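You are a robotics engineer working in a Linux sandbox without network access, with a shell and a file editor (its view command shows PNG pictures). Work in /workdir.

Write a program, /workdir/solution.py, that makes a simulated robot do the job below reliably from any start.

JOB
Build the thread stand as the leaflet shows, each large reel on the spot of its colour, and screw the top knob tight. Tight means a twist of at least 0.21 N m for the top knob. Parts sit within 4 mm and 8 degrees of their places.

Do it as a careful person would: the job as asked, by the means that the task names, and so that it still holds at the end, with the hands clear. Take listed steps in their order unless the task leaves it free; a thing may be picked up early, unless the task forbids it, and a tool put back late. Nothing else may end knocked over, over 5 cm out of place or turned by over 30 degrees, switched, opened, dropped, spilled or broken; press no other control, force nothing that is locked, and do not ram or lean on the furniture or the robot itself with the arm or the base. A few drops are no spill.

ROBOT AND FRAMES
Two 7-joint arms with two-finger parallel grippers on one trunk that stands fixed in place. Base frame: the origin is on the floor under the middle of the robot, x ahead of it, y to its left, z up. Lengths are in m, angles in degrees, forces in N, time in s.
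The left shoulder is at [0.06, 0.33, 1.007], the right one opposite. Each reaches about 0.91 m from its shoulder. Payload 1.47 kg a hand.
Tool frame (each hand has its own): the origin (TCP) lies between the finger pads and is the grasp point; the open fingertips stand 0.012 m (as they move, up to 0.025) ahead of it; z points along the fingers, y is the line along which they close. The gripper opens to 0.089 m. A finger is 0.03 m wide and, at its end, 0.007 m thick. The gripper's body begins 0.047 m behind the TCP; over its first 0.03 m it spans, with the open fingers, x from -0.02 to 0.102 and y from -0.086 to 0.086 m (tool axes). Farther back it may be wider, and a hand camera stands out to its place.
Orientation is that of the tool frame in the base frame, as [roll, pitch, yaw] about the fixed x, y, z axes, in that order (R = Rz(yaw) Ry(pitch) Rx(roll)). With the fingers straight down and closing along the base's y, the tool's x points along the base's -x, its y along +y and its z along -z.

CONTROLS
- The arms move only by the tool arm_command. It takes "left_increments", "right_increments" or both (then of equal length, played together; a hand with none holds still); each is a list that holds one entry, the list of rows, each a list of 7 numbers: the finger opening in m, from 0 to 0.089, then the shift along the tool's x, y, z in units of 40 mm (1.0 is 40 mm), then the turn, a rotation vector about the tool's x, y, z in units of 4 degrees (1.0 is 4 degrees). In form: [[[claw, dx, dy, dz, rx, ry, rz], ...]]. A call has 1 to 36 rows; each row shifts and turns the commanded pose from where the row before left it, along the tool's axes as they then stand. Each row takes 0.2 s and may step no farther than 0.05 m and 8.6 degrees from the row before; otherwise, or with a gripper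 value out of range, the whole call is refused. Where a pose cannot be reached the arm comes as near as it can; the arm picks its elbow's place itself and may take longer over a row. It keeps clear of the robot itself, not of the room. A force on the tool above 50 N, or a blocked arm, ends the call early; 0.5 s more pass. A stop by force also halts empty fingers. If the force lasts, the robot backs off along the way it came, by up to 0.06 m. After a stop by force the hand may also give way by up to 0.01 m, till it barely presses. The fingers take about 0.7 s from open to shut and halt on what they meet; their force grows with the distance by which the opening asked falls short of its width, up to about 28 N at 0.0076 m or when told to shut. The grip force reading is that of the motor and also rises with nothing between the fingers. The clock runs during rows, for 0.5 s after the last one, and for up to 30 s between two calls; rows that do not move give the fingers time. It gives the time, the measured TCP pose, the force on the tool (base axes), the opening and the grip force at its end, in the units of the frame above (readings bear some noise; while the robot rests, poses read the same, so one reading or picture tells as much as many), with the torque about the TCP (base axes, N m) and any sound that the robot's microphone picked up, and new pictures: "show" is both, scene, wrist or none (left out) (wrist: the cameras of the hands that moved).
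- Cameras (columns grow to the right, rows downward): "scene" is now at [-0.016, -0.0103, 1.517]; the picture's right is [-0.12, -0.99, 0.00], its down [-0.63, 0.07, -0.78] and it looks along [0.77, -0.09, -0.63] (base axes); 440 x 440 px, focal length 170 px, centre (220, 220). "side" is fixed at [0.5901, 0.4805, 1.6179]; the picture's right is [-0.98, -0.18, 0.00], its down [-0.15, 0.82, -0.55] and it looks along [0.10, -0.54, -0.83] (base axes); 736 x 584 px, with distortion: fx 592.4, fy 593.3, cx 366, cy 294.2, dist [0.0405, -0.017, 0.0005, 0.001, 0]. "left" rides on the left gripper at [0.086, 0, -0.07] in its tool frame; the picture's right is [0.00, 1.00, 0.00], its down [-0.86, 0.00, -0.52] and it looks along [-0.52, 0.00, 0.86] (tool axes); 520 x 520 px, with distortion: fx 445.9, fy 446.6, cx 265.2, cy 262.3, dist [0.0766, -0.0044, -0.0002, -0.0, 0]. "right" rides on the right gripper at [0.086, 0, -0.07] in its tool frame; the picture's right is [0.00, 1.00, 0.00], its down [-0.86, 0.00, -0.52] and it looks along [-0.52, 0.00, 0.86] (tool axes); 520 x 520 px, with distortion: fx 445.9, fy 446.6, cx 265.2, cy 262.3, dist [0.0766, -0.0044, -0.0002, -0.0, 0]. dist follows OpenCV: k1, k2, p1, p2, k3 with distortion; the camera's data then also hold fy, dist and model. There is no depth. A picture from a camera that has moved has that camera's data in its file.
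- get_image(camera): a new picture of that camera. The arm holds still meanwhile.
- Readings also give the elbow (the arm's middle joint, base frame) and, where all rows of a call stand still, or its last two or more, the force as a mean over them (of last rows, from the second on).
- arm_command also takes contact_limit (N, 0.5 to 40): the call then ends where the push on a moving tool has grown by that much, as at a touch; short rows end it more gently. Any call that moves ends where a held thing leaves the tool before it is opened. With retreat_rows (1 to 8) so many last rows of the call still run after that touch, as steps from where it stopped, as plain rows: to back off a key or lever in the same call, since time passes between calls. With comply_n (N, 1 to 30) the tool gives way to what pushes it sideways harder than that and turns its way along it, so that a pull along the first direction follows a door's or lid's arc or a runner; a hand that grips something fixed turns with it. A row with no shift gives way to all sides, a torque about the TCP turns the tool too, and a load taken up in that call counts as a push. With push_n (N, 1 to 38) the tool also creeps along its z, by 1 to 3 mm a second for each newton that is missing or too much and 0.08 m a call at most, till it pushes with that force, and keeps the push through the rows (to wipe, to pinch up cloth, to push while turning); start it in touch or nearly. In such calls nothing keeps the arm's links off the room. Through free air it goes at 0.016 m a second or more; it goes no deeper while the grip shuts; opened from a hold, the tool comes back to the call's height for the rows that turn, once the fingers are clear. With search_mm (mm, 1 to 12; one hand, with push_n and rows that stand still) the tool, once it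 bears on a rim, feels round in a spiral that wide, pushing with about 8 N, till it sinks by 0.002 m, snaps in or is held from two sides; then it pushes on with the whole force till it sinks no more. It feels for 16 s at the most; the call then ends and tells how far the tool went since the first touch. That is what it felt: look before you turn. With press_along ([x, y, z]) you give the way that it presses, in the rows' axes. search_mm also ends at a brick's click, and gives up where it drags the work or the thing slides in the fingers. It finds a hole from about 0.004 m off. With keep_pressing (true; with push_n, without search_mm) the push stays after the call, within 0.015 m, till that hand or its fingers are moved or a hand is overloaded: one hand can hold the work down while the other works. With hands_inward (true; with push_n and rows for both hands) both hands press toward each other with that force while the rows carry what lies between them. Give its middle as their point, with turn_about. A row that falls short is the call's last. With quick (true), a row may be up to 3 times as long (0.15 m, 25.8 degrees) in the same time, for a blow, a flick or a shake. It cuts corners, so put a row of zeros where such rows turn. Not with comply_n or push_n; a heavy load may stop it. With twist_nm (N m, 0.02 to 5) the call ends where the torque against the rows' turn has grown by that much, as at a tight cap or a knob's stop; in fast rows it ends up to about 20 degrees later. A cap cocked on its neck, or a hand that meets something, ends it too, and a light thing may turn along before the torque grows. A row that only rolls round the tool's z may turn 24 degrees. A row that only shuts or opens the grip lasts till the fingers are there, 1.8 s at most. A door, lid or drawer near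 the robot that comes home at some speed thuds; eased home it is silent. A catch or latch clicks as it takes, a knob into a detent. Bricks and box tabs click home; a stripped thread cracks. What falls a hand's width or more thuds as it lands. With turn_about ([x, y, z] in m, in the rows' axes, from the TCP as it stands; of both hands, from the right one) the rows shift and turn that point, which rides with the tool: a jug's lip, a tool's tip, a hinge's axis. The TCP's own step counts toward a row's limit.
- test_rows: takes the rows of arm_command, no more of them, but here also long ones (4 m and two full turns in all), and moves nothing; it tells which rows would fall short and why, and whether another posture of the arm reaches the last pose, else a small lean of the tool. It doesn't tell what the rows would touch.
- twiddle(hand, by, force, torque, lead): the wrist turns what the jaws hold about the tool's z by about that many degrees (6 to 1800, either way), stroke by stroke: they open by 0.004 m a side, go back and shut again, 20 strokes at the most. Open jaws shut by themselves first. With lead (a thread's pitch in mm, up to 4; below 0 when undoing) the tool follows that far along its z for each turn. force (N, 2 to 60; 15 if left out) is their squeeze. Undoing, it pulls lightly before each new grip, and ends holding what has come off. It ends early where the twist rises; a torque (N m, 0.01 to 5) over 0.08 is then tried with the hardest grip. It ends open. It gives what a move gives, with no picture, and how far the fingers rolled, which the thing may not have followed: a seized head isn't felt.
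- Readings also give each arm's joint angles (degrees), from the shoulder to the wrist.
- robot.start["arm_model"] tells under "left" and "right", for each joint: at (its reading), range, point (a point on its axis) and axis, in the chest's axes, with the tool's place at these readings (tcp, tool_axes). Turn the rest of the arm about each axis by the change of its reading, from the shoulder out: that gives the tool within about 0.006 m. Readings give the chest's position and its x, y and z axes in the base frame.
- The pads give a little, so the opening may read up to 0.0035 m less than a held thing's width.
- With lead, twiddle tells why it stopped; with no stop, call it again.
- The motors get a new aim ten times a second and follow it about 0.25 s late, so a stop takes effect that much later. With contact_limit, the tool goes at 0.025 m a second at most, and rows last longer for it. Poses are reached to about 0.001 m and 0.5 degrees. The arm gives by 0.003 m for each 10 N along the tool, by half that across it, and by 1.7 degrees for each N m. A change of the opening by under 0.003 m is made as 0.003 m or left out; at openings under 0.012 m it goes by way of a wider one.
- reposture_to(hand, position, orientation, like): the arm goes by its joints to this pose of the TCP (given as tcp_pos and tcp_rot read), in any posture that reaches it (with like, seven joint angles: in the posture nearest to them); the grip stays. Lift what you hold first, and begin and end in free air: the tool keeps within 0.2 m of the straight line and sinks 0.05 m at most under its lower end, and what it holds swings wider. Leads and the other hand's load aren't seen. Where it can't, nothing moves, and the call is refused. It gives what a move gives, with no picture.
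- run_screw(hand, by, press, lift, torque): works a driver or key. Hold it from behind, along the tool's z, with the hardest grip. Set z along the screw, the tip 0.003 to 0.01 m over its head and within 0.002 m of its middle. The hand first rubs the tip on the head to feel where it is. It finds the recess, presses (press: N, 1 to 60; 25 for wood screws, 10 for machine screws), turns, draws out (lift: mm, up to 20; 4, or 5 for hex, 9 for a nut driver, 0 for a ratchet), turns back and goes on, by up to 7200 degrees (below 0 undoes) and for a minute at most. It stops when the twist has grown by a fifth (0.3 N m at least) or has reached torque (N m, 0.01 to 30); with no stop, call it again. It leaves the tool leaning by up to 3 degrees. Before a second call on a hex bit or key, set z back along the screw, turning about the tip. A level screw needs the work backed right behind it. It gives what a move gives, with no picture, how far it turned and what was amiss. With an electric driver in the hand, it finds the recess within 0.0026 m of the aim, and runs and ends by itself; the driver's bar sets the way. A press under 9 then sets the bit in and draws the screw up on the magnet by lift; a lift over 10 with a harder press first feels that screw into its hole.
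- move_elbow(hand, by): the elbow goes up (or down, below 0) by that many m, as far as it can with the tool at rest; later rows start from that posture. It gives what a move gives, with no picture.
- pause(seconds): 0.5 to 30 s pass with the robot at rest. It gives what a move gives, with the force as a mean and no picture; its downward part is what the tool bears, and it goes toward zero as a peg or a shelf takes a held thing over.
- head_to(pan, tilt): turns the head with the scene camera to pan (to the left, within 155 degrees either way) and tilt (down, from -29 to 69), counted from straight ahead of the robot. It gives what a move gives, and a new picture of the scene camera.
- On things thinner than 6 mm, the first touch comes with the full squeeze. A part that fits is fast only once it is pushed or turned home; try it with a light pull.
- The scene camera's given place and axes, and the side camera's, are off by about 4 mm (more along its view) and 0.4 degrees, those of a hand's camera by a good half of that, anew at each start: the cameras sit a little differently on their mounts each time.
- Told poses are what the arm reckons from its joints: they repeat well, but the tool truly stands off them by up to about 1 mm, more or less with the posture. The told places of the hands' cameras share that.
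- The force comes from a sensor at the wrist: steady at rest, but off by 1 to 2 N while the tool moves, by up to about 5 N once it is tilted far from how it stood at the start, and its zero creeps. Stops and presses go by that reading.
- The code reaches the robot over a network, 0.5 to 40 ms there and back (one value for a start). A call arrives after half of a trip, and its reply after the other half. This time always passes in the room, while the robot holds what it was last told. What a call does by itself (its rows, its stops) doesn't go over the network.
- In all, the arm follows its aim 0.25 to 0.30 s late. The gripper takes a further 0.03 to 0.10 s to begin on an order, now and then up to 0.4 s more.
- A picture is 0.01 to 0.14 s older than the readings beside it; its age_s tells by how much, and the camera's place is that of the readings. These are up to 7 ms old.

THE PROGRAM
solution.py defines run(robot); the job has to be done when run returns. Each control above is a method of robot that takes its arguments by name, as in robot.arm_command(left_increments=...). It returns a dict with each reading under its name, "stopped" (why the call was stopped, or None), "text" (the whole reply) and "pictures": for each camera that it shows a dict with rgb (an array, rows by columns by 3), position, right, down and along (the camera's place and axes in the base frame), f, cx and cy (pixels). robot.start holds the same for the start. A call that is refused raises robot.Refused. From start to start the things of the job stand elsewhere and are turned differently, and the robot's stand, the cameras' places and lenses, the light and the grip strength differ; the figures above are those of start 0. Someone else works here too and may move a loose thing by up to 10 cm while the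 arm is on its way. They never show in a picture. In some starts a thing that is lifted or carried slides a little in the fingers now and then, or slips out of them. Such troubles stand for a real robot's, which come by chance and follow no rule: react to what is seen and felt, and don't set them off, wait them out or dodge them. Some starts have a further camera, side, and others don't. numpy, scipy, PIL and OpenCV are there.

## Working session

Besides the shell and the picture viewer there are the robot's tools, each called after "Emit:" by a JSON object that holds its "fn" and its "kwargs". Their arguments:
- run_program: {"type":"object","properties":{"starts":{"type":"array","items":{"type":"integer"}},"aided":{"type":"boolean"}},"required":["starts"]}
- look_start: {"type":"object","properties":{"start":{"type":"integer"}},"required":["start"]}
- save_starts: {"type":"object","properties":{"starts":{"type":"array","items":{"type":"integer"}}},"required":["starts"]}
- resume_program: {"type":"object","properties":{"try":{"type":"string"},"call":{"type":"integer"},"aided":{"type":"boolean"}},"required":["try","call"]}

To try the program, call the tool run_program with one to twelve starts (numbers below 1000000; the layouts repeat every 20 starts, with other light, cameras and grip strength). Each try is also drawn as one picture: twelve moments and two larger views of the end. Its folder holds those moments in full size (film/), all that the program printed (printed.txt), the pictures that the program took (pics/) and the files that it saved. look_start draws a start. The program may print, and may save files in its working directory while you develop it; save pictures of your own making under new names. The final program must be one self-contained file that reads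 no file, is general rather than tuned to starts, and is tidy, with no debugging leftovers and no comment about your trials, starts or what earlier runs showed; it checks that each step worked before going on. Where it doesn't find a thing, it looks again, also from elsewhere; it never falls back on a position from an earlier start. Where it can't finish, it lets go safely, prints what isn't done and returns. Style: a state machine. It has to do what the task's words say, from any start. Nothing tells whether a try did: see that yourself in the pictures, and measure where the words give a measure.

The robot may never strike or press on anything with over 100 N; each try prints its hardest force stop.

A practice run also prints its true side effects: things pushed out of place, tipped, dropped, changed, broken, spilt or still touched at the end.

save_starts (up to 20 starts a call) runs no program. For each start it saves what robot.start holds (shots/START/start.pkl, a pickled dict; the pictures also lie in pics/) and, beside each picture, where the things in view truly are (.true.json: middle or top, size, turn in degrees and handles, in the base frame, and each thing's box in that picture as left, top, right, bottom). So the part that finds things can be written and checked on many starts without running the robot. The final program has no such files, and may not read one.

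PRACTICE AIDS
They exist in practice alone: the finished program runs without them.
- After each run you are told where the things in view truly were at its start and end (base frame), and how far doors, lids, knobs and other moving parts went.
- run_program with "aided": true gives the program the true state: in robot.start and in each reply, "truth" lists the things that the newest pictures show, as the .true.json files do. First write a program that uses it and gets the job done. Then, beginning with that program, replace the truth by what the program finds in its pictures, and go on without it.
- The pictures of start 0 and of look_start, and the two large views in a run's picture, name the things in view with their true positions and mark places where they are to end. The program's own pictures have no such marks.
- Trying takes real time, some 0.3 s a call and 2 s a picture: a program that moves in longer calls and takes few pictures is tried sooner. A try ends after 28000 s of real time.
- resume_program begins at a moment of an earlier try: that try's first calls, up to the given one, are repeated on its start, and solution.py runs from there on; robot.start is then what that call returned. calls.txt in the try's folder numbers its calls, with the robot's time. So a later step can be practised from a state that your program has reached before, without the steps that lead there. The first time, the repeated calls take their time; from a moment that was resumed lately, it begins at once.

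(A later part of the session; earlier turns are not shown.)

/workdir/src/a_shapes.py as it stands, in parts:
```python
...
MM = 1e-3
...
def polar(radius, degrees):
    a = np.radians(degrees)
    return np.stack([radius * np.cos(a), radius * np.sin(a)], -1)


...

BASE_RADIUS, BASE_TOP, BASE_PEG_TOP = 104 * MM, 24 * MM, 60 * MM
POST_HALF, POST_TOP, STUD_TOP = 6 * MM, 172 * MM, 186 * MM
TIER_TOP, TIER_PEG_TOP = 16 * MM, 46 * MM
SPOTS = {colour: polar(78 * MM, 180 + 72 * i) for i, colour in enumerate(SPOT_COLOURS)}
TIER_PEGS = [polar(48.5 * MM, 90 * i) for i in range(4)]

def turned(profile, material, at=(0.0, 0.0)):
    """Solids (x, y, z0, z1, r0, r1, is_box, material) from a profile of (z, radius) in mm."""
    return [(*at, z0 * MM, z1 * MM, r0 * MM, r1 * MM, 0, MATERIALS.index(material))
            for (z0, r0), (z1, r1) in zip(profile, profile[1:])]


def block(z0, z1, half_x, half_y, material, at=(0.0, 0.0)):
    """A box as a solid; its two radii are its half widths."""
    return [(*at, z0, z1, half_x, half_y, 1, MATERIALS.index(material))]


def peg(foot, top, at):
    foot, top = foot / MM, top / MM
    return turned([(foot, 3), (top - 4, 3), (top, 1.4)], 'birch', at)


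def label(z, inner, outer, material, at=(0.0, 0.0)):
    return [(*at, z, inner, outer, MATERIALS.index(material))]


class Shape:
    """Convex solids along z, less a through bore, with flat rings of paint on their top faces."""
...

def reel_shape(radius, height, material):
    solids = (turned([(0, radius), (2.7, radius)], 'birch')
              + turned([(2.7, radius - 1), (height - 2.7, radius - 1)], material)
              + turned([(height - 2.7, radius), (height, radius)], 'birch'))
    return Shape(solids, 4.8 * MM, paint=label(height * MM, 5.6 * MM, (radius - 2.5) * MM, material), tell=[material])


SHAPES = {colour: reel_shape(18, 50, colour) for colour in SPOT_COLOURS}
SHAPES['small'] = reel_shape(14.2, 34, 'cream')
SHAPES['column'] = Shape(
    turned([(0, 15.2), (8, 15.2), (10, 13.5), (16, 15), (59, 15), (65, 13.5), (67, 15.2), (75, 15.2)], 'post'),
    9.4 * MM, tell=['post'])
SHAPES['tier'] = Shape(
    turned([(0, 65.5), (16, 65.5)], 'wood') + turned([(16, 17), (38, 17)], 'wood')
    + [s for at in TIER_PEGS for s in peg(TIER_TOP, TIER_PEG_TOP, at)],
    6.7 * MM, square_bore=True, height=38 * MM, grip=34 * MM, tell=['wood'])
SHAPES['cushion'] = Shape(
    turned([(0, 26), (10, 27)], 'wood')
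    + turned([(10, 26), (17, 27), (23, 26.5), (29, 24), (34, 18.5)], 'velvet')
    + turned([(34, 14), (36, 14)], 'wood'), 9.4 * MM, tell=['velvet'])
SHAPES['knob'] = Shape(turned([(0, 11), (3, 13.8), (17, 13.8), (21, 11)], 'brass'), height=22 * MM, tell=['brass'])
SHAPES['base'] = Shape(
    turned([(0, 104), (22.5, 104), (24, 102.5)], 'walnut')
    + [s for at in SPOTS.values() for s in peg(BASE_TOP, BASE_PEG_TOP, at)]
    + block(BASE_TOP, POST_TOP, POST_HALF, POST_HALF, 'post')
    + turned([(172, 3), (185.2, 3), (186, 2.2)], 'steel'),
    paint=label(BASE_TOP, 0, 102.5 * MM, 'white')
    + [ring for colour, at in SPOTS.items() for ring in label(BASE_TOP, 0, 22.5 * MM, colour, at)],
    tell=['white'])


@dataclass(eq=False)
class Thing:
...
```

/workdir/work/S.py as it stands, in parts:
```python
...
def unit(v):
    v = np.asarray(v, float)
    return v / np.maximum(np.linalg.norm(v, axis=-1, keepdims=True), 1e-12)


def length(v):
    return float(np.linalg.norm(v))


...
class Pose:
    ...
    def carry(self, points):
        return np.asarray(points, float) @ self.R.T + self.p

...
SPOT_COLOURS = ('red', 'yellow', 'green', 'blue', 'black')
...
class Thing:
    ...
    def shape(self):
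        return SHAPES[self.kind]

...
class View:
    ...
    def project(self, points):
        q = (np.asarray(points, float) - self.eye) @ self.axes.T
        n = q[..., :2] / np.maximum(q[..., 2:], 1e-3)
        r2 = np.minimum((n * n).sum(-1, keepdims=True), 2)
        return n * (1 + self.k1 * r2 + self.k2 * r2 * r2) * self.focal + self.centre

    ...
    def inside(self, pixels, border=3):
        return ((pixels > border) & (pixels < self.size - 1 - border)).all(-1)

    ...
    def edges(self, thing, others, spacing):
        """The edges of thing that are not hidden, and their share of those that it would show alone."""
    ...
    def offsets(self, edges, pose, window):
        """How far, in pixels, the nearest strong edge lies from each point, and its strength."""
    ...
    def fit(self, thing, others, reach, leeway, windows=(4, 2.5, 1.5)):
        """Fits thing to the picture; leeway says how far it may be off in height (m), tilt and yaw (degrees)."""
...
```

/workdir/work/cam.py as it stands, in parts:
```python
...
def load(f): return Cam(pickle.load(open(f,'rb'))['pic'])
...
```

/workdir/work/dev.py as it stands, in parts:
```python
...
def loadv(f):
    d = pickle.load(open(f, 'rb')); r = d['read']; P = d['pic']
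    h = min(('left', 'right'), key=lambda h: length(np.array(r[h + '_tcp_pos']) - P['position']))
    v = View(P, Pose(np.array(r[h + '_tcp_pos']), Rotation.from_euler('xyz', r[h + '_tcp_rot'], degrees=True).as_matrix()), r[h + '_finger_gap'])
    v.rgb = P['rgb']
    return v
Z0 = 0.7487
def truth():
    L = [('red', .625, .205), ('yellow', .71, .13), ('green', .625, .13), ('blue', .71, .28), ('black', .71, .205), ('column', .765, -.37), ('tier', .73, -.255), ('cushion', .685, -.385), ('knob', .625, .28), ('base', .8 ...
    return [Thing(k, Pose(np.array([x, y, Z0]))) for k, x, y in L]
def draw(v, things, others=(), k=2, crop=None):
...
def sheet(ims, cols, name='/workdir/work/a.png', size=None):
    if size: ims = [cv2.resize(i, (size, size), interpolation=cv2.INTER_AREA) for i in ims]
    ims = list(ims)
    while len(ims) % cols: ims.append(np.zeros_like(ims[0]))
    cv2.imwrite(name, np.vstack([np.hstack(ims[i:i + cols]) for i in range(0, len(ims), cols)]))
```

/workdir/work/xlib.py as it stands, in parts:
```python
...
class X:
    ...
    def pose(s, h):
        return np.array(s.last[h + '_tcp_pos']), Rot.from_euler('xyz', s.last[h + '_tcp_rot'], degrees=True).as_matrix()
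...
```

View /workdir/work/a.png

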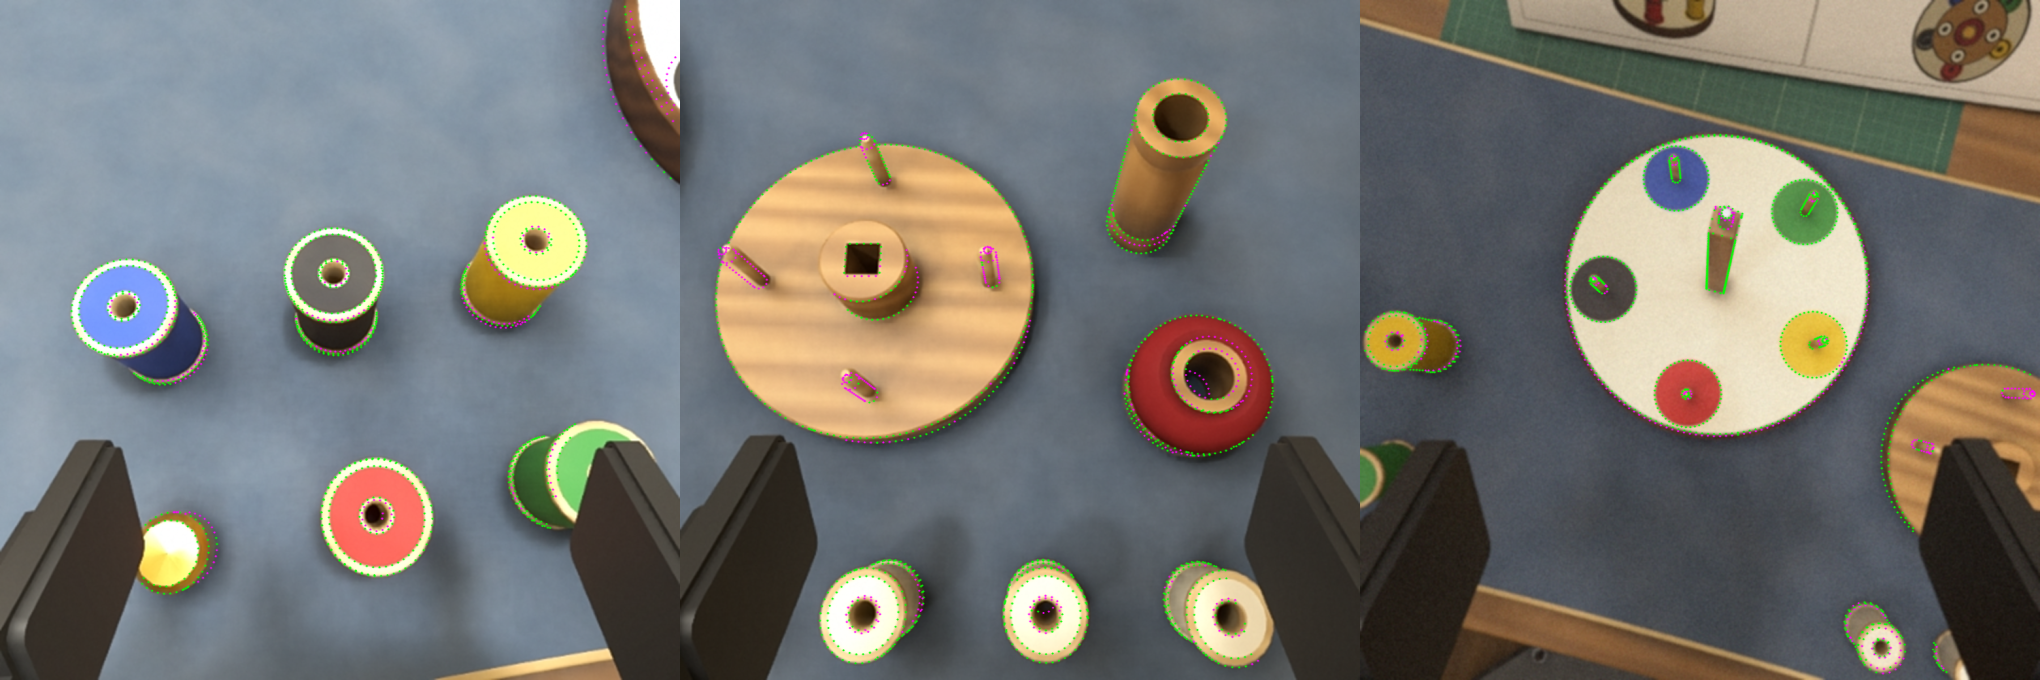

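```bash
cd /workdir; cat > work/t2.py <<'E'
from dev import *
for s in range(1,9):
  for n in ('nl','nr','sb','sl','sr'):
    f=f'runs/007_start{s}/{n}.pkl'
    v=loadv(f); T=truth(); out=[]
    for t in T:
        if not v.inside(v.project(t.middle)): continue
        r=v.fit(t,[o for o in T if o is not t],0.008,(0.02,0.5,5),windows=(5,4,2.5,1.5,1.5))
        if r.in_view>.9 and r.support>60: out.append('%s %.1f'%(t.kind[:3],(r.pose.p-t.pose.p)[2]*1000))
        t.pose=r.pose
    print(s,n,np.round(v.focal,1),round(v.k1,3),np.round(v.centre),'h %.3f'%(v.eye[2]-Z0),' '.join(out))
E
python3 work/t2.py; cat shots/1/pics/*left*.json | head -c 1800
```

```text
1 nl [445.9 446.6] 0.077 [265. 262.] h 0.244 red -1.9 yel -1.7 gre 1.3 blu -2.3 bla -2.4
1 nr [445.9 446.6] 0.077 [265. 262.] h 0.243 col -3.2 tie -1.2 cus 1.1 sma -5.8 sma -5.8 sma -4.3
1 sb [445.9 446.6] 0.077 [265. 262.] h 0.411 yel -3.7 bas -10.2 sma -8.2
1 sl [445.9 446.6] 0.077 [265. 262.] h 0.456 red 1.3 yel -1.3 gre 1.0 blu 0.8 bla 0.2
1 sr [445.9 446.6] 0.077 [265. 262.] h 0.456 col -4.5 tie -0.7 cus -2.7 sma -8.5 sma -8.6 sma -9.7 sma -9.4
2 nl [445.9 446.6] 0.077 [265. 262.] h 0.244 red -0.4 yel -0.7 gre 1.4 blu -1.2 bla -1.5
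2 nr [445.9 446.6] 0.077 [265. 262.] h 0.244 col -4.4 tie -2.7 cus -0.3 sma -7.7 sma -7.2 sma -5.8
2 sb [445.9 446.6] 0.077 [265. 262.] h 0.412 yel -5.5 bas -11.6 sma -9.0
2 sl [445.9 446.6] 0.077 [265. 262.] h 0.456 red 2.9 yel 1.3 gre 3.8 blu 2.8 bla 3.8
2 sr [445.9 446.6] 0.077 [265. 262.] h 0.455 col -6.3 tie -2.8 cus -2.6 sma -10.0 sma -11.7 sma -11.1 sma -10.0
3 nl [445.9 446.6] 0.077 [265. 262.] h 0.243 red -4.7 yel -4.3 gre -1.4 blu -5.2 bla -5.4
3 nr [445.9 446.6] 0.077 [265. 262.] h 0.242 col -2.0 tie -0.5 cus 1.5 sma -4.8 sma -4.7 sma -3.2
3 sb [445.9 446.6] 0.077 [265. 262.] h 0.410 yel -1.7 bas -7.6 sma -6.0
3 sl [445.9 446.6] 0.077 [265. 262.] h 0.456 red -1.1 yel -2.8 gre -2.4 blu 0.1 bla -0.4
3 sr [445.9 446.6] 0.077 [265. 262.] h 0.456 col -4.4 tie 0.9 cus 3.3 sma -6.9 sma -7.6 sma -9.4 sma -8.9
4 nl [445.9 446.6] 0.077 [265. 262.] h 0.243 red -5.8 yel -5.9 gre -3.4 blu -6.2 bla -6.6 kno -6.0
4 nr [445.9 446.6] 0.077 [265. 262.] h 0.242 col -5.6 tie -3.7 cus -1.8 sma -8.0 sma -7.8 sma -6.8
4 sb [445.9 446.6] 0.077 [265. 262.] h 0.409 yel -3.8 tie -1.7 bas -11.4 sma -10.5
4 sl [445.9 446.6] 0.077 [265. 262.] h 0.457 red -3.1 yel -4.9 gre -3.5 blu -4.3 bla -3.9
4 sr [445.9 446.6] 0.077 [265. 262.] h 0.456 col -3.3 tie -1.7 cus -4.7 sma -8.5 sma -6.5 sma -10.6 sma -10.2
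5 nl [445.9 446.6] 0.077 [265. 262.] h 0.244 red -6.0 yel -5.8 gre -3.1 blu -6.6 bla -6.5 kno -6.7
5 nr [445.9 446.6] 0.077 [265. 262.] h 0.243 col -5.0 tie -3.6 cus -0.4 sma -7.3 sma -6.7 sma -4.7
5 sb [445.9 446.6] 0.077 [265. 262.] h 0.411 yel -4.5 bas -11.3 sma -5.9
5 sl [445.9 446.6] 0.077 [265. 262.] h 0.456 red -4.1 yel -5.0 gre -3.2 blu -4.4 bla -3.1
5 sr [445.9 446.6] 0.077 [265. 262.] h 0.456 col -3.8 tie -1.3 cus -4.4 sma -9.4 sma -9.2 sma -9.7 sma -7.4
6 nl [445.9 446.6] 0.077 [265. 262.] h 0.244 red -2.2 yel -2.9 gre 2.5 blu -3.4 bla -3.5
6 nr [445.9 446.6] 0.077 [265. 262.] h 0.242 col -2.3 tie -0.8 cus 1.3 sma -4.4 sma -4.5 sma -2.8
6 sb [445.9 446.6] 0.077 [265. 262.] h 0.411 yel -2.5 bas -8.2 sma -5.0
6 sl [445.9 446.6] 0.077 [265. 262.] h 0.456 red 2.7 yel -0.4 gre 4.0 blu 2.7 bla 2.6
6 sr [445.9 446.6] 0.077 [265. 262.] h 0.456 col -4.4 tie -0.2 cus 2.0 sma -11.2 sma -10.4 sma -9.4 sma -9.8
7 nl [445.9 446.6] 0.077 [265. 262.] h 0.244 red 2.0 yel 1.1 gre 3.2 blu 1.7 bla 1.4
7 nr [445.9 446.6] 0.077 [265. 262.] h 0.243 col -3.0 tie -1.2 cus 1.6 sma -5.7 sma -6.3 sma -4.3
7 sb [445.9 446.6] 0.077 [265. 262.] h 0.411 yel -4.9 bas -10.0 sma -7.3
7 sl [445.9 446.6] 0.077 [265. 262.] h 0.456 red 0.5 yel -0.1 gre 1.4 blu 1.0 bla 0.5
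7 sr [445.9 446.6] 0.077 [265. 262.] h 0.456 col -5.3 tie -1.1 cus -0.4 sma -9.3 sma -9.6 sma -10.2 sma -9.7
8 nl [445.9 446.6] 0.077 [265. 262.] h 0.244 red -0.8 yel -0.4 gre -0.6 blu -2.9 bla -2.3 kno -1.0
8 nr [445.9 446.6] 0.077 [265. 262.] h 0.243 col -3.1 tie -1.6 cus 1.1 sma -5.9 sma -5.4 sma -3.3
8 sb [445.9 446.6] 0.077 [265. 262.] h 0.412 yel -3.1 bas -10.1 sma -8.7
8 sl [445.9 446.6] 0.077 [265. 262.] h 0.456 red 4.7 yel 2.7 gre 3.9 blu 2.6 bla 3.7
8 sr [445.9 446.6] 0.077 [265. 262.] h 0.456 col -3.8 tie -0.7 cus -3.1 sma -7.7 sma -8.4 sma -8.8 sma -8.1
{"position": [0.2581, 0.6119, 1.0795], "right": [-0.0002, 1.0, 0.0], "down": [0.8562, 0.0001, 0.5167], "along": [0.5167, 0.0002, -0.8562], "f": 445.9, "cx": 265.2, "cy": 262.3, "fy": 446.6, "dist": [0.0766, -0.0044, -0.0002, -0.0, 0], "model": "radial", "age_s": 0.045}{"time_s": 0.0, "things": [{"name": "red cotton reel", "centre": [0.625, 0.205, 0.774], "size": [0.036, 0.036, 0.05], "yaw": -90.0, "tilt": 0, "foot_top_z": [0.749, 0.799]}, {"name": "yellow cotton reel", "centre": [0.71, 0.13, 0.774], "size": [0.036, 0.036, 0.05], "yaw": -90.0, "tilt": 0, "foot_top_z": [0.749, 0.799]}, {"name": "green cotton reel", "centre": [0.625, 0.13, 0.774], "size": [0.036, 0.036, 0.05], "yaw": -90.0, "tilt": 0, "foot_top_z": [0.749, 0.799]}, {"name": "blue cotton reel", "centre": [0.71, 0.28, 0.774], "size": [0.036, 0.036, 0.05], "yaw": -90.0, "tilt": 0, "foot_top_z": [0.749, 0.799]}, {"name": "black cotton reel", "centre": [0.71, 0.205, 0.774], "size": [0.036, 0.036, 0.05], "yaw": -90.0, "tilt": 0, "foot_top_z": [0.749, 0.799]}, {"name": "turned column", "centre": [0.765, -0.37, 0.786], "size": [0.03, 0.03, 0.075], "yaw": -90.0, "tilt": 0, "foot_top_z": [0.749, 0.824]}, {"name": "upper tier", "centre": [0.73, -0.255, 0.772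], "size": [0.131, 0.131, 0.046], "yaw": -90.0, "tilt": 0, "foot_top_z": [0.749, 0.795]}, {"name": "small cream reel", "centre": [0.605, -0.205, 0.766], "size": [0.028, 0.028, 0.034], "yaw": -90.0, "tilt": 0, "foot_top_z": [0.749, 0.783]}, {"name": "small cream reel", "centre": [0.605, -0.265, 0.766], "size": [0.028, 0.028, 0.034], "yaw": -90.0, "tilt": 0, "foot_top_z": [0.749, 0.783]}, {"name": "small cream reel", "centre": [0.605, -0.325, 0.766], "size": [0.028, 0.028, 0.034], "yaw": -90.0, "tilt": 0, "foot_top_z": [0.749, 0.783]}, {"name": "small cream reel", "
```

```bash
cd /workdir; ls runs/006_start0/*.pkl | xargs -n1 basename | tr '\n' ' '; cat > work/ba.py <<'E'
from dev import *
import collections
items=[]
for s in range(1,9):
  for n in ('nl','nr','sb','sl','sr'):
    items.append(((s,'l' if n[1]=='l' else 'r'),loadv(f'runs/007_start{s}/{n}.pkl'),truth()))
order=['green','red','yellow','blue','black','column','tier','small0','small1','small2','small3','cushion','knob0']
for i,n in enumerate(order):
    T=[t for t in truth() if t.kind!='base']
    gone=order[:i]
    sm=[t for t in T if t.kind=='small']
    T=[t for t in T if t.kind not in gone and not (t.kind=='small' and 'small%d'%sm.index(t) in gone)]
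    h='l' if n in ('red','yellow','blue','black','knob0') else 'r'
    items.append(((0,h),loadv(f'runs/006_start0/{n}_pre.pkl'),T))
for k,v,T in items: v.eye0,v.axes0=v.eye.copy(),v.axes.copy()
cams={k:np.zeros(6) for k,_,_ in items}; ck={k:i for i,k in enumerate(cams)}
def setcams():
    for k,v,T in items:
        c=cams[k]; v.eye=v.eye0+v.axes0.T@c[:3]; v.axes=Rotation.from_rotvec(c[3:]).as_matrix().T@v.axes0
for it,window in enumerate((8,6,4,3,2,2,2)):
    rows=[];names={}
    for k,v,T in items:
        for t in T:
            if not v.inside(v.project(t.middle),-100): continue
            e,_=v.edges(t,[o for o in T if o is not t],4)
            if len(e.points)<10: continue
            off,st=v.offsets(e,t.pose,window)
            w=t.pose.carry(e.points); px=v.project(w)
            push=np.stack([((v.project(w+1e-5*d)-px)*e.normals).sum(1) for d in np.eye(3)],1)/1e-5
            pc=push@v.axes.T; q=(w-v.eye)@v.axes.T
            Jc=np.c_[-pc,-np.cross(q,pc)]
            kind='large' if t.kind in SPOT_COLOURS else t.kind
            for j,p in enumerate(e.points):
                if st[j]<3: continue
                ent=[]
                rims=t.shape.rims
                d=np.where(rims[:,4]>0,np.abs(p[:2]-rims[:,:2]).max(1),np.hypot(*(p[:2]-rims[:,:2]).T))
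                bad=np.abs(d-rims[:,3])+np.abs(p[2]-rims[:,2]); m=bad.argmin()
                if bad[m]<1e-5:
                    c=rims[m,:2]; nm='%s %s z%.1f r%.1f'%(kind,'o' if length(c)>0 else 'c',rims[m,2]*1e3,rims[m,3]*1e3); isr=True
                    rad=(p[:2]-c)/rims[m,3]
                else:
                    S_=t.shape.solids; f=(p[2]-S_[:,2])/(S_[:,3]-S_[:,2]); d=np.where(S_[:,6]>0,np.abs(p[:2]-S_[:,:2]).max(1),np.hypot(*(p[:2]-S_[:,:2]).T))
                    bad=np.abs(d-(S_[:,4]+f*(S_[:,5]-S_[:,4])))+((f<0)|(f>1)); m=bad.argmin(); c=S_[m,:2]; isr=False
                    nm='%s %s side z%.1f-%.1f r%.1f-%.1f'%(kind,'o' if length(c)>0 else 'c',*(S_[m,2:6]*1e3)); rad=(p[:2]-c)/d[m]
                ent.append((names.setdefault(nm+' dr',len(names)),push[j,:2]@rad))
                if isr: ent.append((names.setdefault(nm+' dz',len(names)),push[j,2]))
                if length(c)>0: ent.append((names.setdefault(kind+' ring dr',len(names)),push[j,:2]@unit(c)))
                rows.append((ck[k],Jc[j],ent,off[j],e.weight[j]*st[j]/(st[j]+8)))
    nc=6*len(cams); N=nc+len(names); J=np.zeros((len(rows),N)); b=np.array([r[3] for r in rows]); w0=np.array([r[4] for r in rows])
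    for i,r in enumerate(rows):
        J[i,6*r[0]:6*r[0]+6]=r[1]
        for a,c in r[2]: J[i,nc+a]=c
    pri=np.r_[np.tile([1/.002**2]*3+[1/np.radians(.25)**2]*3,len(cams))*20,np.full(len(names),1/.002**2 if it>2 else 1/1e-4**2)]
    for n,a in names.items():
        if n.endswith('dz') and any(n.startswith(x) for x in ('large c z50.0','small c z34.0','column c z75.0','cushion c z36.0')): pri[nc+a]=1e12
    cur=np.r_[np.concatenate(list(cams.values())),np.zeros(len(names))]; x=np.zeros(N)
    for sp in (window/2,window/3,window/4,window/4):
        w=w0/(1+((b-J@x)/sp)**2)**2; H=J.T*w@J+np.diag(pri); x=np.linalg.solve(H,J.T*w@b-pri*cur)
    for k,i in ck.items(): cams[k]=cams[k]+x[6*i:6*i+6]
    setcams(); print(it,len(rows),np.median(np.abs(b-J@x)))
C=np.sqrt(np.diag(np.linalg.inv(H)))
print(' | '.join('%s %s'%(k,np.round(np.r_[c[:3]*1e3,np.degrees(c[3:])],1)) for k,c in cams.items()).replace('  ',' '))
print('mean',np.round(np.mean([np.r_[c[:3]*1e3,np.degrees(c[3:])] for c in cams.values()],0),2),'sd',np.round(np.std([np.r_[c[:3]*1e3,np.degrees(c[3:])] for c in cams.values()],0),2))
out=collections.defaultdict(str)
for n,a in sorted(names.items()):
    if C[nc+a]<.0005: out[n[:-3]]+=' %s %+.2f'%(n[-2:],x[nc+a]*1e3)+(' n%d'%(J[:,nc+a]!=0).sum() if n[-1]=='r' else '')
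for n,s in out.items(): print(n,':',s)
pickle.dump(cams,open('work/cams.pkl','wb'))
E
time python3 work/ba.py
```

```text
base_top.pkl black_free.pkl black_held.pkl black_hover.pkl black_pre.pkl black_stuck.pkl blue_free.pkl blue_held.pkl blue_hover.pkl blue_pre.pkl blue_stuck.pkl column_free.pkl column_held.pkl column_hover.pkl column_pre.pkl column_stuck.pkl cushion_free.pkl cushion_held.pkl cushion_hover.pkl cushion_on.pkl cushion_pre.pkl cushion_stuck.pkl green_free.pkl green_held.pkl green_hover.pkl green_pre.pkl green_stuck.pkl knob0_free.pkl knob0_held.pkl knob0_hover.pkl knob0_pre.pkl red_free.pkl red_held.pkl red_hover.pkl red_pre.pkl small0_free.pkl small0_held.pkl small0_hover.pkl small0_pre.pkl small0_stuck.pkl small1_free.pkl small1_held.pkl small1_hover.pkl small1_pre.pkl small1_stuck.pkl small2_free.pkl small2_held.pkl small2_hover.pkl small2_pre.pkl small2_stuck.pkl small3_free.pkl small3_held.pkl small3_hover.pkl small3_pre.pkl small3_stuck.pkl tier_free.pkl tier_held.pkl tier_hover.pkl tier_on.pkl tier_pre.pkl tier_stuck.pkl yellow_free.pkl yellow_held.pkl yellow_hover.pkl yellow_pre.pkl yellow_stuck.pkl 0 49683 0.41230646115651215
1 50725 0.36375172501451675
2 50095 0.3749835503036453
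3 48909 0.2932241198196746
4 44176 0.2964769137746056
5 43700 0.29029264310589004
6 43599 0.2893584942020703
(1, 'l') [ 1.1 -1. -0.2 -0.1 0.  0.2] | (1, 'r') [ 1.1 1.5 -1.2 0.1 0.1 0.2] | (2, 'l') [-1.2 -1.  1.  0. -0.1 -0.2] | (2, 'r') [-2.6 1.6 -2.6 -0.  0.1 -0.1] | (3, 'l') [-2.7 -0.4 -3.3 -0.3 0.1 -0.1] | (3, 'r') [-1.1 -0.2 0.8 -0.  0.1 -0.1] | (4, 'l') [-3.9 0.3 -4.2 -0. -0.2 -0.2] | (4, 'r') [ 1.3 0. -3. -0.1 0.1 0.1] | (5, 'l') [-0. -1. -4.1 -0.2 0.1 0. ] | (5, 'r') [-1.7 -2.8 -1.6 0.1 0.1 -0.3] | (6, 'l') [-2.5 0.2 -1.4 -0.  0. -0.1] | (6, 'r') [-0.3 -0.5 0.5 0.2 0.  0.1] | (7, 'l') [-0.9 0.1 2.7 -0.1 0.2 -0.1] | (7, 'r') [ 1.9 0.5 -1.  0.1 -0.  0.1] | (8, 'l') [-1.1 -0.8 0.3 -0.1 -0.3 0.2] | (8, 'r') [-0.  1.8 -1.8 -0.1 0.2 0.1] | (0, 'r') [ 0.2 0.3 5.5 -0.  0.1 -0.1] | (0, 'l') [-1.3 -1.  1.2 0. -0.  0. ]
mean [-0.76 -0.13 -0.69 -0.03  0.04 -0.02] sd [1.53 1.08 2.39 0.11 0.12 0.15]
base c side z0.0-22.5 r104.0-104.0 :  dr +0.04 n31
base c side z172.0-185.2 r3.0-3.0 :  dr +0.02 n34
base c side z24.0-172.0 r6.0-6.0 :  dr -0.19 n884
base c z0.0 r104.0 :  dr +0.03 n383
base c z172.0 r3.0 :  dr +0.03 n22
base c z172.0 r6.0 :  dr -0.12 n104 dz -0.29
base c z185.2 r3.0 :  dr -0.49 n59
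base c z186.0 r2.2 :  dr -0.33 n73
base c z22.5 r104.0 :  dr +0.03 n1678 dz -0.85
base c z24.0 r102.5 :  dr -1.84 n725 dz -0.03
base c z24.0 r6.0 :  dr +0.04 n80
base o side z24.0-56.0 r3.0-3.0 :  dr -0.09 n801
base o side z56.0-60.0 r3.0-1.4 :  dr +0.58 n25
base o z24.0 r22.5 :  dr -0.58 n1973 dz -0.15
base o z24.0 r3.0 :  dr -0.14 n265
base o z56.0 r3.0 :  dr -0.08 n323
base o z60.0 r1.4 :  dr +0.29 n262 dz +1.92
base ring :  dr -1.85 n3649
column c side z0.0-8.0 r15.2-15.2 :  dr -0.07 n28
column c side z10.0-16.0 r13.5-15.0 :  dr -0.34 n15
column c side z16.0-59.0 r15.0-15.0 :  dr -0.11 n267
column c side z67.0-75.0 r15.2-15.2 :  dr -0.13 n74
column c z0.0 r15.2 :  dr +0.08 n232
column c z16.0 r15.0 :  dr +0.06 n44
column c z59.0 r15.0 :  dr -0.03 n51
column c z67.0 r15.2 :  dr -0.17 n80
column c z75.0 r15.2 :  dr -0.17 n556 dz -0.00
column c z75.0 r9.4 :  dr -0.40 n338 dz -0.00
column c z8.0 r15.2 :  dr -0.05 n186
cushion c side z0.0-10.0 r26.0-27.0 :  dr +0.09 n89
cushion c side z10.0-17.0 r26.0-27.0 :  dr -0.64 n44
cushion c side z17.0-23.0 r27.0-26.5 :  dr +0.13 n52
cushion c side z23.0-29.0 r26.5-24.0 :  dr +0.90 n8
cushion c side z34.0-36.0 r14.0-14.0 :  dr -0.39 n34
cushion c z0.0 r26.0 :  dr +0.06 n246
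cushion c z0.0 r9.4 :  dr -0.21 n74
cushion c z10.0 r26.0 :  dr -1.04 n93
cushion c z10.0 r27.0 :  dr +0.01 n325
cushion c z17.0 r27.0 :  dr -0.30 n436
cushion c z23.0 r26.5 :  dr +0.01 n432
cushion c z34.0 r14.0 :  dr -0.40 n392 dz +1.65
cushion c z36.0 r14.0 :  dr -0.39 n628 dz +0.00
cushion c z36.0 r9.4 :  dr -0.39 n423 dz +0.00
knob c side z17.0-21.0 r13.8-11.0 :  dr +0.63 n6
knob c side z3.0-17.0 r13.8-13.8 :  dr -0.26 n78
knob c z17.0 r13.8 :  dr -0.18 n314 dz +0.98
knob c z21.0 r11.0 :  dr -0.11 n308 dz +1.09
knob c z3.0 r13.8 :  dr -0.89 n132
large c side z0.0-2.7 r18.0-18.0 :  dr +0.21 n140
large c side z2.7-47.3 r17.0-17.0 :  dr -0.10 n182
large c side z47.3-50.0 r18.0-18.0 :  dr -0.06 n164
large c z0.0 r18.0 :  dr +0.16 n1592 dz +2.53
large c z0.0 r4.8 :  dr -0.44 n33
large c z2.7 r17.0 :  dr -0.41 n1083 dz +1.48
large c z2.7 r18.0 :  dr +0.23 n1646 dz +0.80
large c z47.3 r17.0 :  dr +0.96 n181
large c z47.3 r18.0 :  dr -0.02 n2233 dz +1.21
large c z50.0 r15.5 :  dr -0.20 n3249 dz +0.00
large c z50.0 r18.0 :  dr -0.10 n3739 dz -0.00
large c z50.0 r4.8 :  dr -0.49 n1012 dz +0.00
large c z50.0 r5.6 :  dr +0.07 n1165 dz +0.00
small c side z0.0-2.7 r14.2-14.2 :  dr -0.18 n133
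small c side z2.7-31.3 r13.2-13.2 :  dr -0.14 n35
small c side z31.3-34.0 r14.2-14.2 :  dr -0.23 n129
small c z0.0 r14.2 :  dr -0.16 n961 dz +1.66
small c z0.0 r4.8 :  dr -0.71 n39
small c z2.7 r13.2 :  dr -0.31 n398 dz +2.25
small c z2.7 r14.2 :  dr -0.13 n947 dz -0.35
small c z31.3 r13.2 :  dr +0.11 n217
small c z31.3 r14.2 :  dr -0.29 n870 dz +2.28
small c z34.0 r11.7 :  dr -0.20 n1519 dz -0.00
small c z34.0 r14.2 :  dr -0.35 n1804 dz -0.00
small c z34.0 r4.8 :  dr -0.26 n777 dz +0.00
small c z34.0 r5.6 :  dr -0.61 n642 dz +0.00
tier c side z0.0-16.0 r65.5-65.5 :  dr +0.26 n60
tier c z0.0 r65.5 :  dr +0.02 n537
tier c z16.0 r17.0 :  dr -0.38 n108
tier c z16.0 r65.5 :  dr +0.23 n2297 dz -1.14
tier c z38.0 r17.0 :  dr -0.89 n182
tier c z38.0 r6.7 :  dr -0.36 n295 dz -0.18
tier o side z16.0-42.0 r3.0-3.0 :  dr -0.05 n527
tier o side z42.0-46.0 r3.0-1.4 :  dr -0.01 n33
tier o z16.0 r3.0 :  dr +0.02 n298 dz -0.01
tier o z42.0 r3.0 :  dr -0.23 n216 dz +0.77
tier o z46.0 r1.4 :  dr +0.10 n346 dz -0.26
tier ring :  dr -1.07 n1420
real	0m28.866s
user	0m30.433s
sys	0m1.569s
```

```bash
cd /workdir; python3 - <<'E'
s=open('src/a_shapes.py').read()
s=s.replace("BASE_RADIUS, BASE_TOP, BASE_PEG_TOP = 104 * MM, 24 * MM, 60 * MM","BASE_RADIUS, BASE_TOP, BASE_PEG_TOP = 104 * MM, 24 * MM, 62 * MM")
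s=s.replace("TIER_TOP, TIER_PEG_TOP = 16 * MM, 46 * MM","TIER_TOP, TIER_PEG_TOP = 15 * MM, 46 * MM")
s=s.replace("polar(78 * MM,","polar(76 * MM,").replace("polar(48.5 * MM,","polar(47.5 * MM,")
s=s.replace("(top - 4, 3), (top, 1.4)","(top - 4, 3), (top, 1.6)")
a=s.index("def reel_shape"); b=s.index("@dataclass(eq=False)")
s=s[:a]+'''def reel_shape(radius, height, material):
    solids = (turned([(0, radius), (3, radius)], 'birch')
              + turned([(3, radius - 1.2), (height - 3, radius - 1.2)], material)
              + turned([(height - 3, radius), (height, radius)], 'birch'))
    return Shape(solids, 4.4 * MM, paint=label(height * MM, 5.5 * MM, (radius - 2.6) * MM, material), tell=[material])


SHAPES = {colour: reel_shape(18, 50, colour) for colour in SPOT_COLOURS}
SHAPES['small'] = reel_shape(14, 34, 'cream')
SHAPES['column'] = Shape(
    turned([(0, 15), (8, 15), (10, 13.5), (16, 15), (59, 15), (65, 13.5), (67, 15), (75, 15)], 'post'),
    9 * MM, tell=['post'])
SHAPES['tier'] = Shape(
    turned([(0, 65.5), (15, 65.5)], 'wood') + turned([(15, 16), (38, 16)], 'wood')
    + [s for at in TIER_PEGS for s in peg(TIER_TOP, TIER_PEG_TOP, at)],
    6.4 * MM, square_bore=True, height=38 * MM, grip=32 * MM, tell=['wood'])
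SHAPES['cushion'] = Shape(
    turned([(0, 26), (10, 27)], 'wood')
    + turned([(10, 25), (17, 26.7), (23, 26.5), (29, 24.5), (35, 18.5)], 'velvet')
    + turned([(35, 13.6), (36, 13.6)], 'wood'), 9 * MM, tell=['velvet'])
SHAPES['knob'] = Shape(turned([(0, 11), (3, 13.6), (18, 13.6), (22, 11)], 'brass'), tell=['brass'])
SHAPES['base'] = Shape(
    turned([(0, 104), (21.5, 104), (24, 101.5)], 'walnut')
    + [s for at in SPOTS.values() for s in peg(BASE_TOP, BASE_PEG_TOP, at)]
    + block(BASE_TOP, POST_TOP, POST_HALF, POST_HALF, 'post')
    + turned([(172, 3), (184, 3), (186, 2)], 'steel'),
    paint=label(BASE_TOP, 0, 100.5 * MM, 'white')
    + [ring for colour, at in SPOTS.items() for ring in label(BASE_TOP, 0, 22 * MM, colour, at)],
    tell=['white'])


'''+s[b:]
open('src/a_shapes.py','w').write(s)
E
python3 work/ba.py | tail -n +8 | awk '{printf "%s;  ", $0} NR%2==0{print ""}' | sed 's/  */ /g'
cat >> work/dev.py <<'E'
def calib(v,key):
    c=pickle.load(open('/workdir/work/cams.pkl','rb'))[key]
    v.eye=v.eye+v.axes.T@c[:3]; v.axes=Rotation.from_rotvec(c[3:]).as_matrix().T@v.axes; return v
E
cat > work/t3.py <<'E'
from dev import *
ims=[]
for n,k,h,r in (('green','green','r',110),('small1','small','r',80),('cushion','cushion','r',120),('knob0','knob','l',70),('column','column','r',130),('tier','tier','r',240)):
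    v=calib(loadv(f'runs/006_start0/{n}_pre.pkl'),(0,h))
    t=min([t for t in truth() if t.kind==k],key=lambda t:length(t.middle-v.tool.p))
    ims.append(draw(v,[t],k=4,crop=(v.project(t.middle),r)))
sheet(ims,3,size=600)
E
python3 work/t3.py
```

```text
(1, 'l') [ 1.1 -1. -0.2 -0.1 0. 0.2] | (1, 'r') [ 1.2 1.5 -1.3 0.1 0.1 0.2] | (2, 'l') [-1.2 -1. 1. 0. -0.1 -0.2] | (2, 'r') [-2.8 1.6 -2.8 0. 0.1 -0.2] | (3, 'l') [-2.6 -0.4 -3.4 -0.3 0.1 -0.1] | (3, 'r') [-0.9 -0.2 1. -0. 0.1 -0.1] | (4, 'l') [-3.9 0.3 -4.1 -0. -0.2 -0.2] | (4, 'r') [ 1.2 -0.1 -3.1 -0.1 0.1 0.1] | (5, 'l') [ 0. -1. -4.1 -0.1 0.1 0. ] | (5, 'r') [-1.9 -2.9 -1.9 0.1 0.1 -0.3] | (6, 'l') [-2.5 0.2 -1.4 -0. 0. -0.1] | (6, 'r') [-0.3 -0.4 0.5 0.2 0. 0.1] | (7, 'l') [-0.9 0. 2.6 -0.1 0.2 -0.1] | (7, 'r') [ 1.9 0.6 -1. 0.1 -0. 0.1] | (8, 'l') [-1.1 -0.8 0.3 -0.1 -0.3 0.2] | (8, 'r') [-0. 1.9 -1.8 -0.1 0.2 0.1] | (0, 'r') [ 0.2 0.3 5.4 -0. 0.1 -0.1] | (0, 'l') [-1.3 -1. 1.2 0. -0. 0. ]; mean [-0.77 -0.13 -0.72 -0.02 0.04 -0.02] sd [1.54 1.1 2.4 0.11 0.12 0.15]; 
base c side z0.0-21.5 r104.0-104.0 : dr +0.09 n30; base c side z172.0-184.0 r3.0-3.0 : dr +0.16 n35; 
base c side z24.0-172.0 r6.0-6.0 : dr -0.20 n886; base c z0.0 r104.0 : dr +0.04 n382; 
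base c z172.0 r6.0 : dr -0.12 n104 dz -0.25; base c z184.0 r3.0 : dr +0.24 n51; 
base c z186.0 r2.0 : dr -0.17 n74; base c z21.5 r104.0 : dr +0.07 n1681 dz -0.06; 
base c z24.0 r100.5 : dr -0.03 n1975 dz -0.61; base c z24.0 r6.0 : dr +0.03 n80; 
base o side z24.0-58.0 r3.0-3.0 : dr -0.00 n1006; base o side z58.0-62.0 r3.0-1.6 : dr -0.04 n61; 
base o z24.0 r22.0 : dr -0.10 n2618 dz -0.10; base o z24.0 r3.0 : dr -0.13 n319 dz +0.32; 
base o z58.0 r3.0 : dr +0.05 n393 dz -0.30; base o z62.0 r1.6 : dr -0.10 n484 dz +0.24; 
base ring : dr -0.01 n4881; column c side z0.0-8.0 r15.0-15.0 : dr +0.07 n28; 
column c side z10.0-16.0 r13.5-15.0 : dr -0.35 n15; column c side z16.0-59.0 r15.0-15.0 : dr -0.10 n267; 
column c side z67.0-75.0 r15.0-15.0 : dr +0.03 n74; column c z0.0 r15.0 : dr +0.20 n225; 
column c z16.0 r15.0 : dr +0.09 n59; column c z59.0 r15.0 : dr -0.01 n56; 
column c z67.0 r15.0 : dr -0.05 n75; column c z75.0 r15.0 : dr +0.02 n552 dz -0.00; 
column c z75.0 r9.0 : dr +0.00 n326 dz -0.00; column c z8.0 r15.0 : dr +0.10 n167; 
cushion c side z0.0-10.0 r26.0-27.0 : dr +0.11 n89; cushion c side z10.0-17.0 r25.0-26.7 : dr -0.66 n3; 
cushion c side z17.0-23.0 r26.7-26.5 : dr -0.00 n52; cushion c side z23.0-29.0 r26.5-24.5 : dr +0.79 n12; 
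cushion c side z35.0-36.0 r13.6-13.6 : dr -0.05 n34; cushion c z0.0 r26.0 : dr +0.08 n254; 
cushion c z0.0 r9.0 : dr +0.21 n65; cushion c z10.0 r27.0 : dr -0.01 n364; 
cushion c z17.0 r26.7 : dr -0.10 n475; cushion c z23.0 r26.5 : dr +0.06 n466; 
cushion c z29.0 r24.5 : dr +1.40 n236; cushion c z35.0 r13.6 : dr -0.04 n502 dz +1.01; 
cushion c z36.0 r13.6 : dr -0.03 n618 dz +0.00; cushion c z36.0 r9.0 : dr -0.02 n405 dz +0.00; 
knob c side z18.0-22.0 r13.6-11.0 : dr -0.12 n6; knob c side z3.0-18.0 r13.6-13.6 : dr -0.08 n79; 
knob c z18.0 r13.6 : dr +0.03 n331 dz +0.78; knob c z22.0 r11.0 : dr -0.10 n323 dz +0.19; 
knob c z3.0 r13.6 : dr -0.73 n145; large c side z0.0-3.0 r18.0-18.0 : dr +0.21 n139; 
large c side z3.0-47.0 r16.8-16.8 : dr +0.09 n188; large c side z47.0-50.0 r18.0-18.0 : dr -0.06 n164; 
large c z0.0 r18.0 : dr +0.17 n1612 dz +2.60; large c z0.0 r4.4 : dr -0.26 n26; 
large c z3.0 r16.8 : dr -0.20 n1104 dz +1.24; large c z3.0 r18.0 : dr +0.23 n1661 dz +0.53; 
large c z47.0 r18.0 : dr -0.02 n2107 dz +1.43; large c z50.0 r15.4 : dr -0.10 n3219 dz +0.00; 
large c z50.0 r18.0 : dr -0.10 n3726 dz -0.00; large c z50.0 r4.4 : dr -0.16 n1027 dz -0.00; 
large c z50.0 r5.5 : dr +0.17 n1153 dz +0.00; small c side z0.0-3.0 r14.0-14.0 : dr +0.02 n142; 
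small c side z3.0-31.0 r12.8-12.8 : dr +0.17 n31; small c side z31.0-34.0 r14.0-14.0 : dr -0.03 n138; 
small c z0.0 r14.0 : dr +0.03 n961 dz +1.78; small c z0.0 r4.4 : dr -0.28 n33; 
small c z3.0 r12.8 : dr +0.11 n399 dz +2.22; small c z3.0 r14.0 : dr +0.05 n943 dz -0.55; 
small c z31.0 r12.8 : dr +0.43 n90; small c z31.0 r14.0 : dr -0.09 n774 dz +2.63; 
small c z34.0 r11.4 : dr +0.08 n1304 dz -0.00; small c z34.0 r14.0 : dr -0.16 n1784 dz -0.00; 
small c z34.0 r4.4 : dr +0.02 n729 dz +0.00; small c z34.0 r5.5 : dr -0.53 n670 dz +0.00; 
tier c side z0.0-15.0 r65.5-65.5 : dr +0.28 n60; tier c z0.0 r65.5 : dr +0.00 n532; 
tier c z15.0 r16.0 : dr +0.56 n94; tier c z15.0 r65.5 : dr +0.24 n2329 dz -0.24; 
tier c z38.0 r16.0 : dr +0.16 n165 dz -0.22; tier c z38.0 r6.4 : dr -0.12 n276 dz -0.23; 
tier o side z15.0-42.0 r3.0-3.0 : dr -0.05 n894; tier o side z42.0-46.0 r3.0-1.6 : dr -0.13 n41; 
tier o z15.0 r3.0 : dr -0.19 n388 dz +0.59; tier o z42.0 r3.0 : dr -0.04 n294 dz +0.18; 
tier o z46.0 r1.6 : dr -0.23 n597 dz -0.22; tier ring : dr -0.46 n2214; 
```

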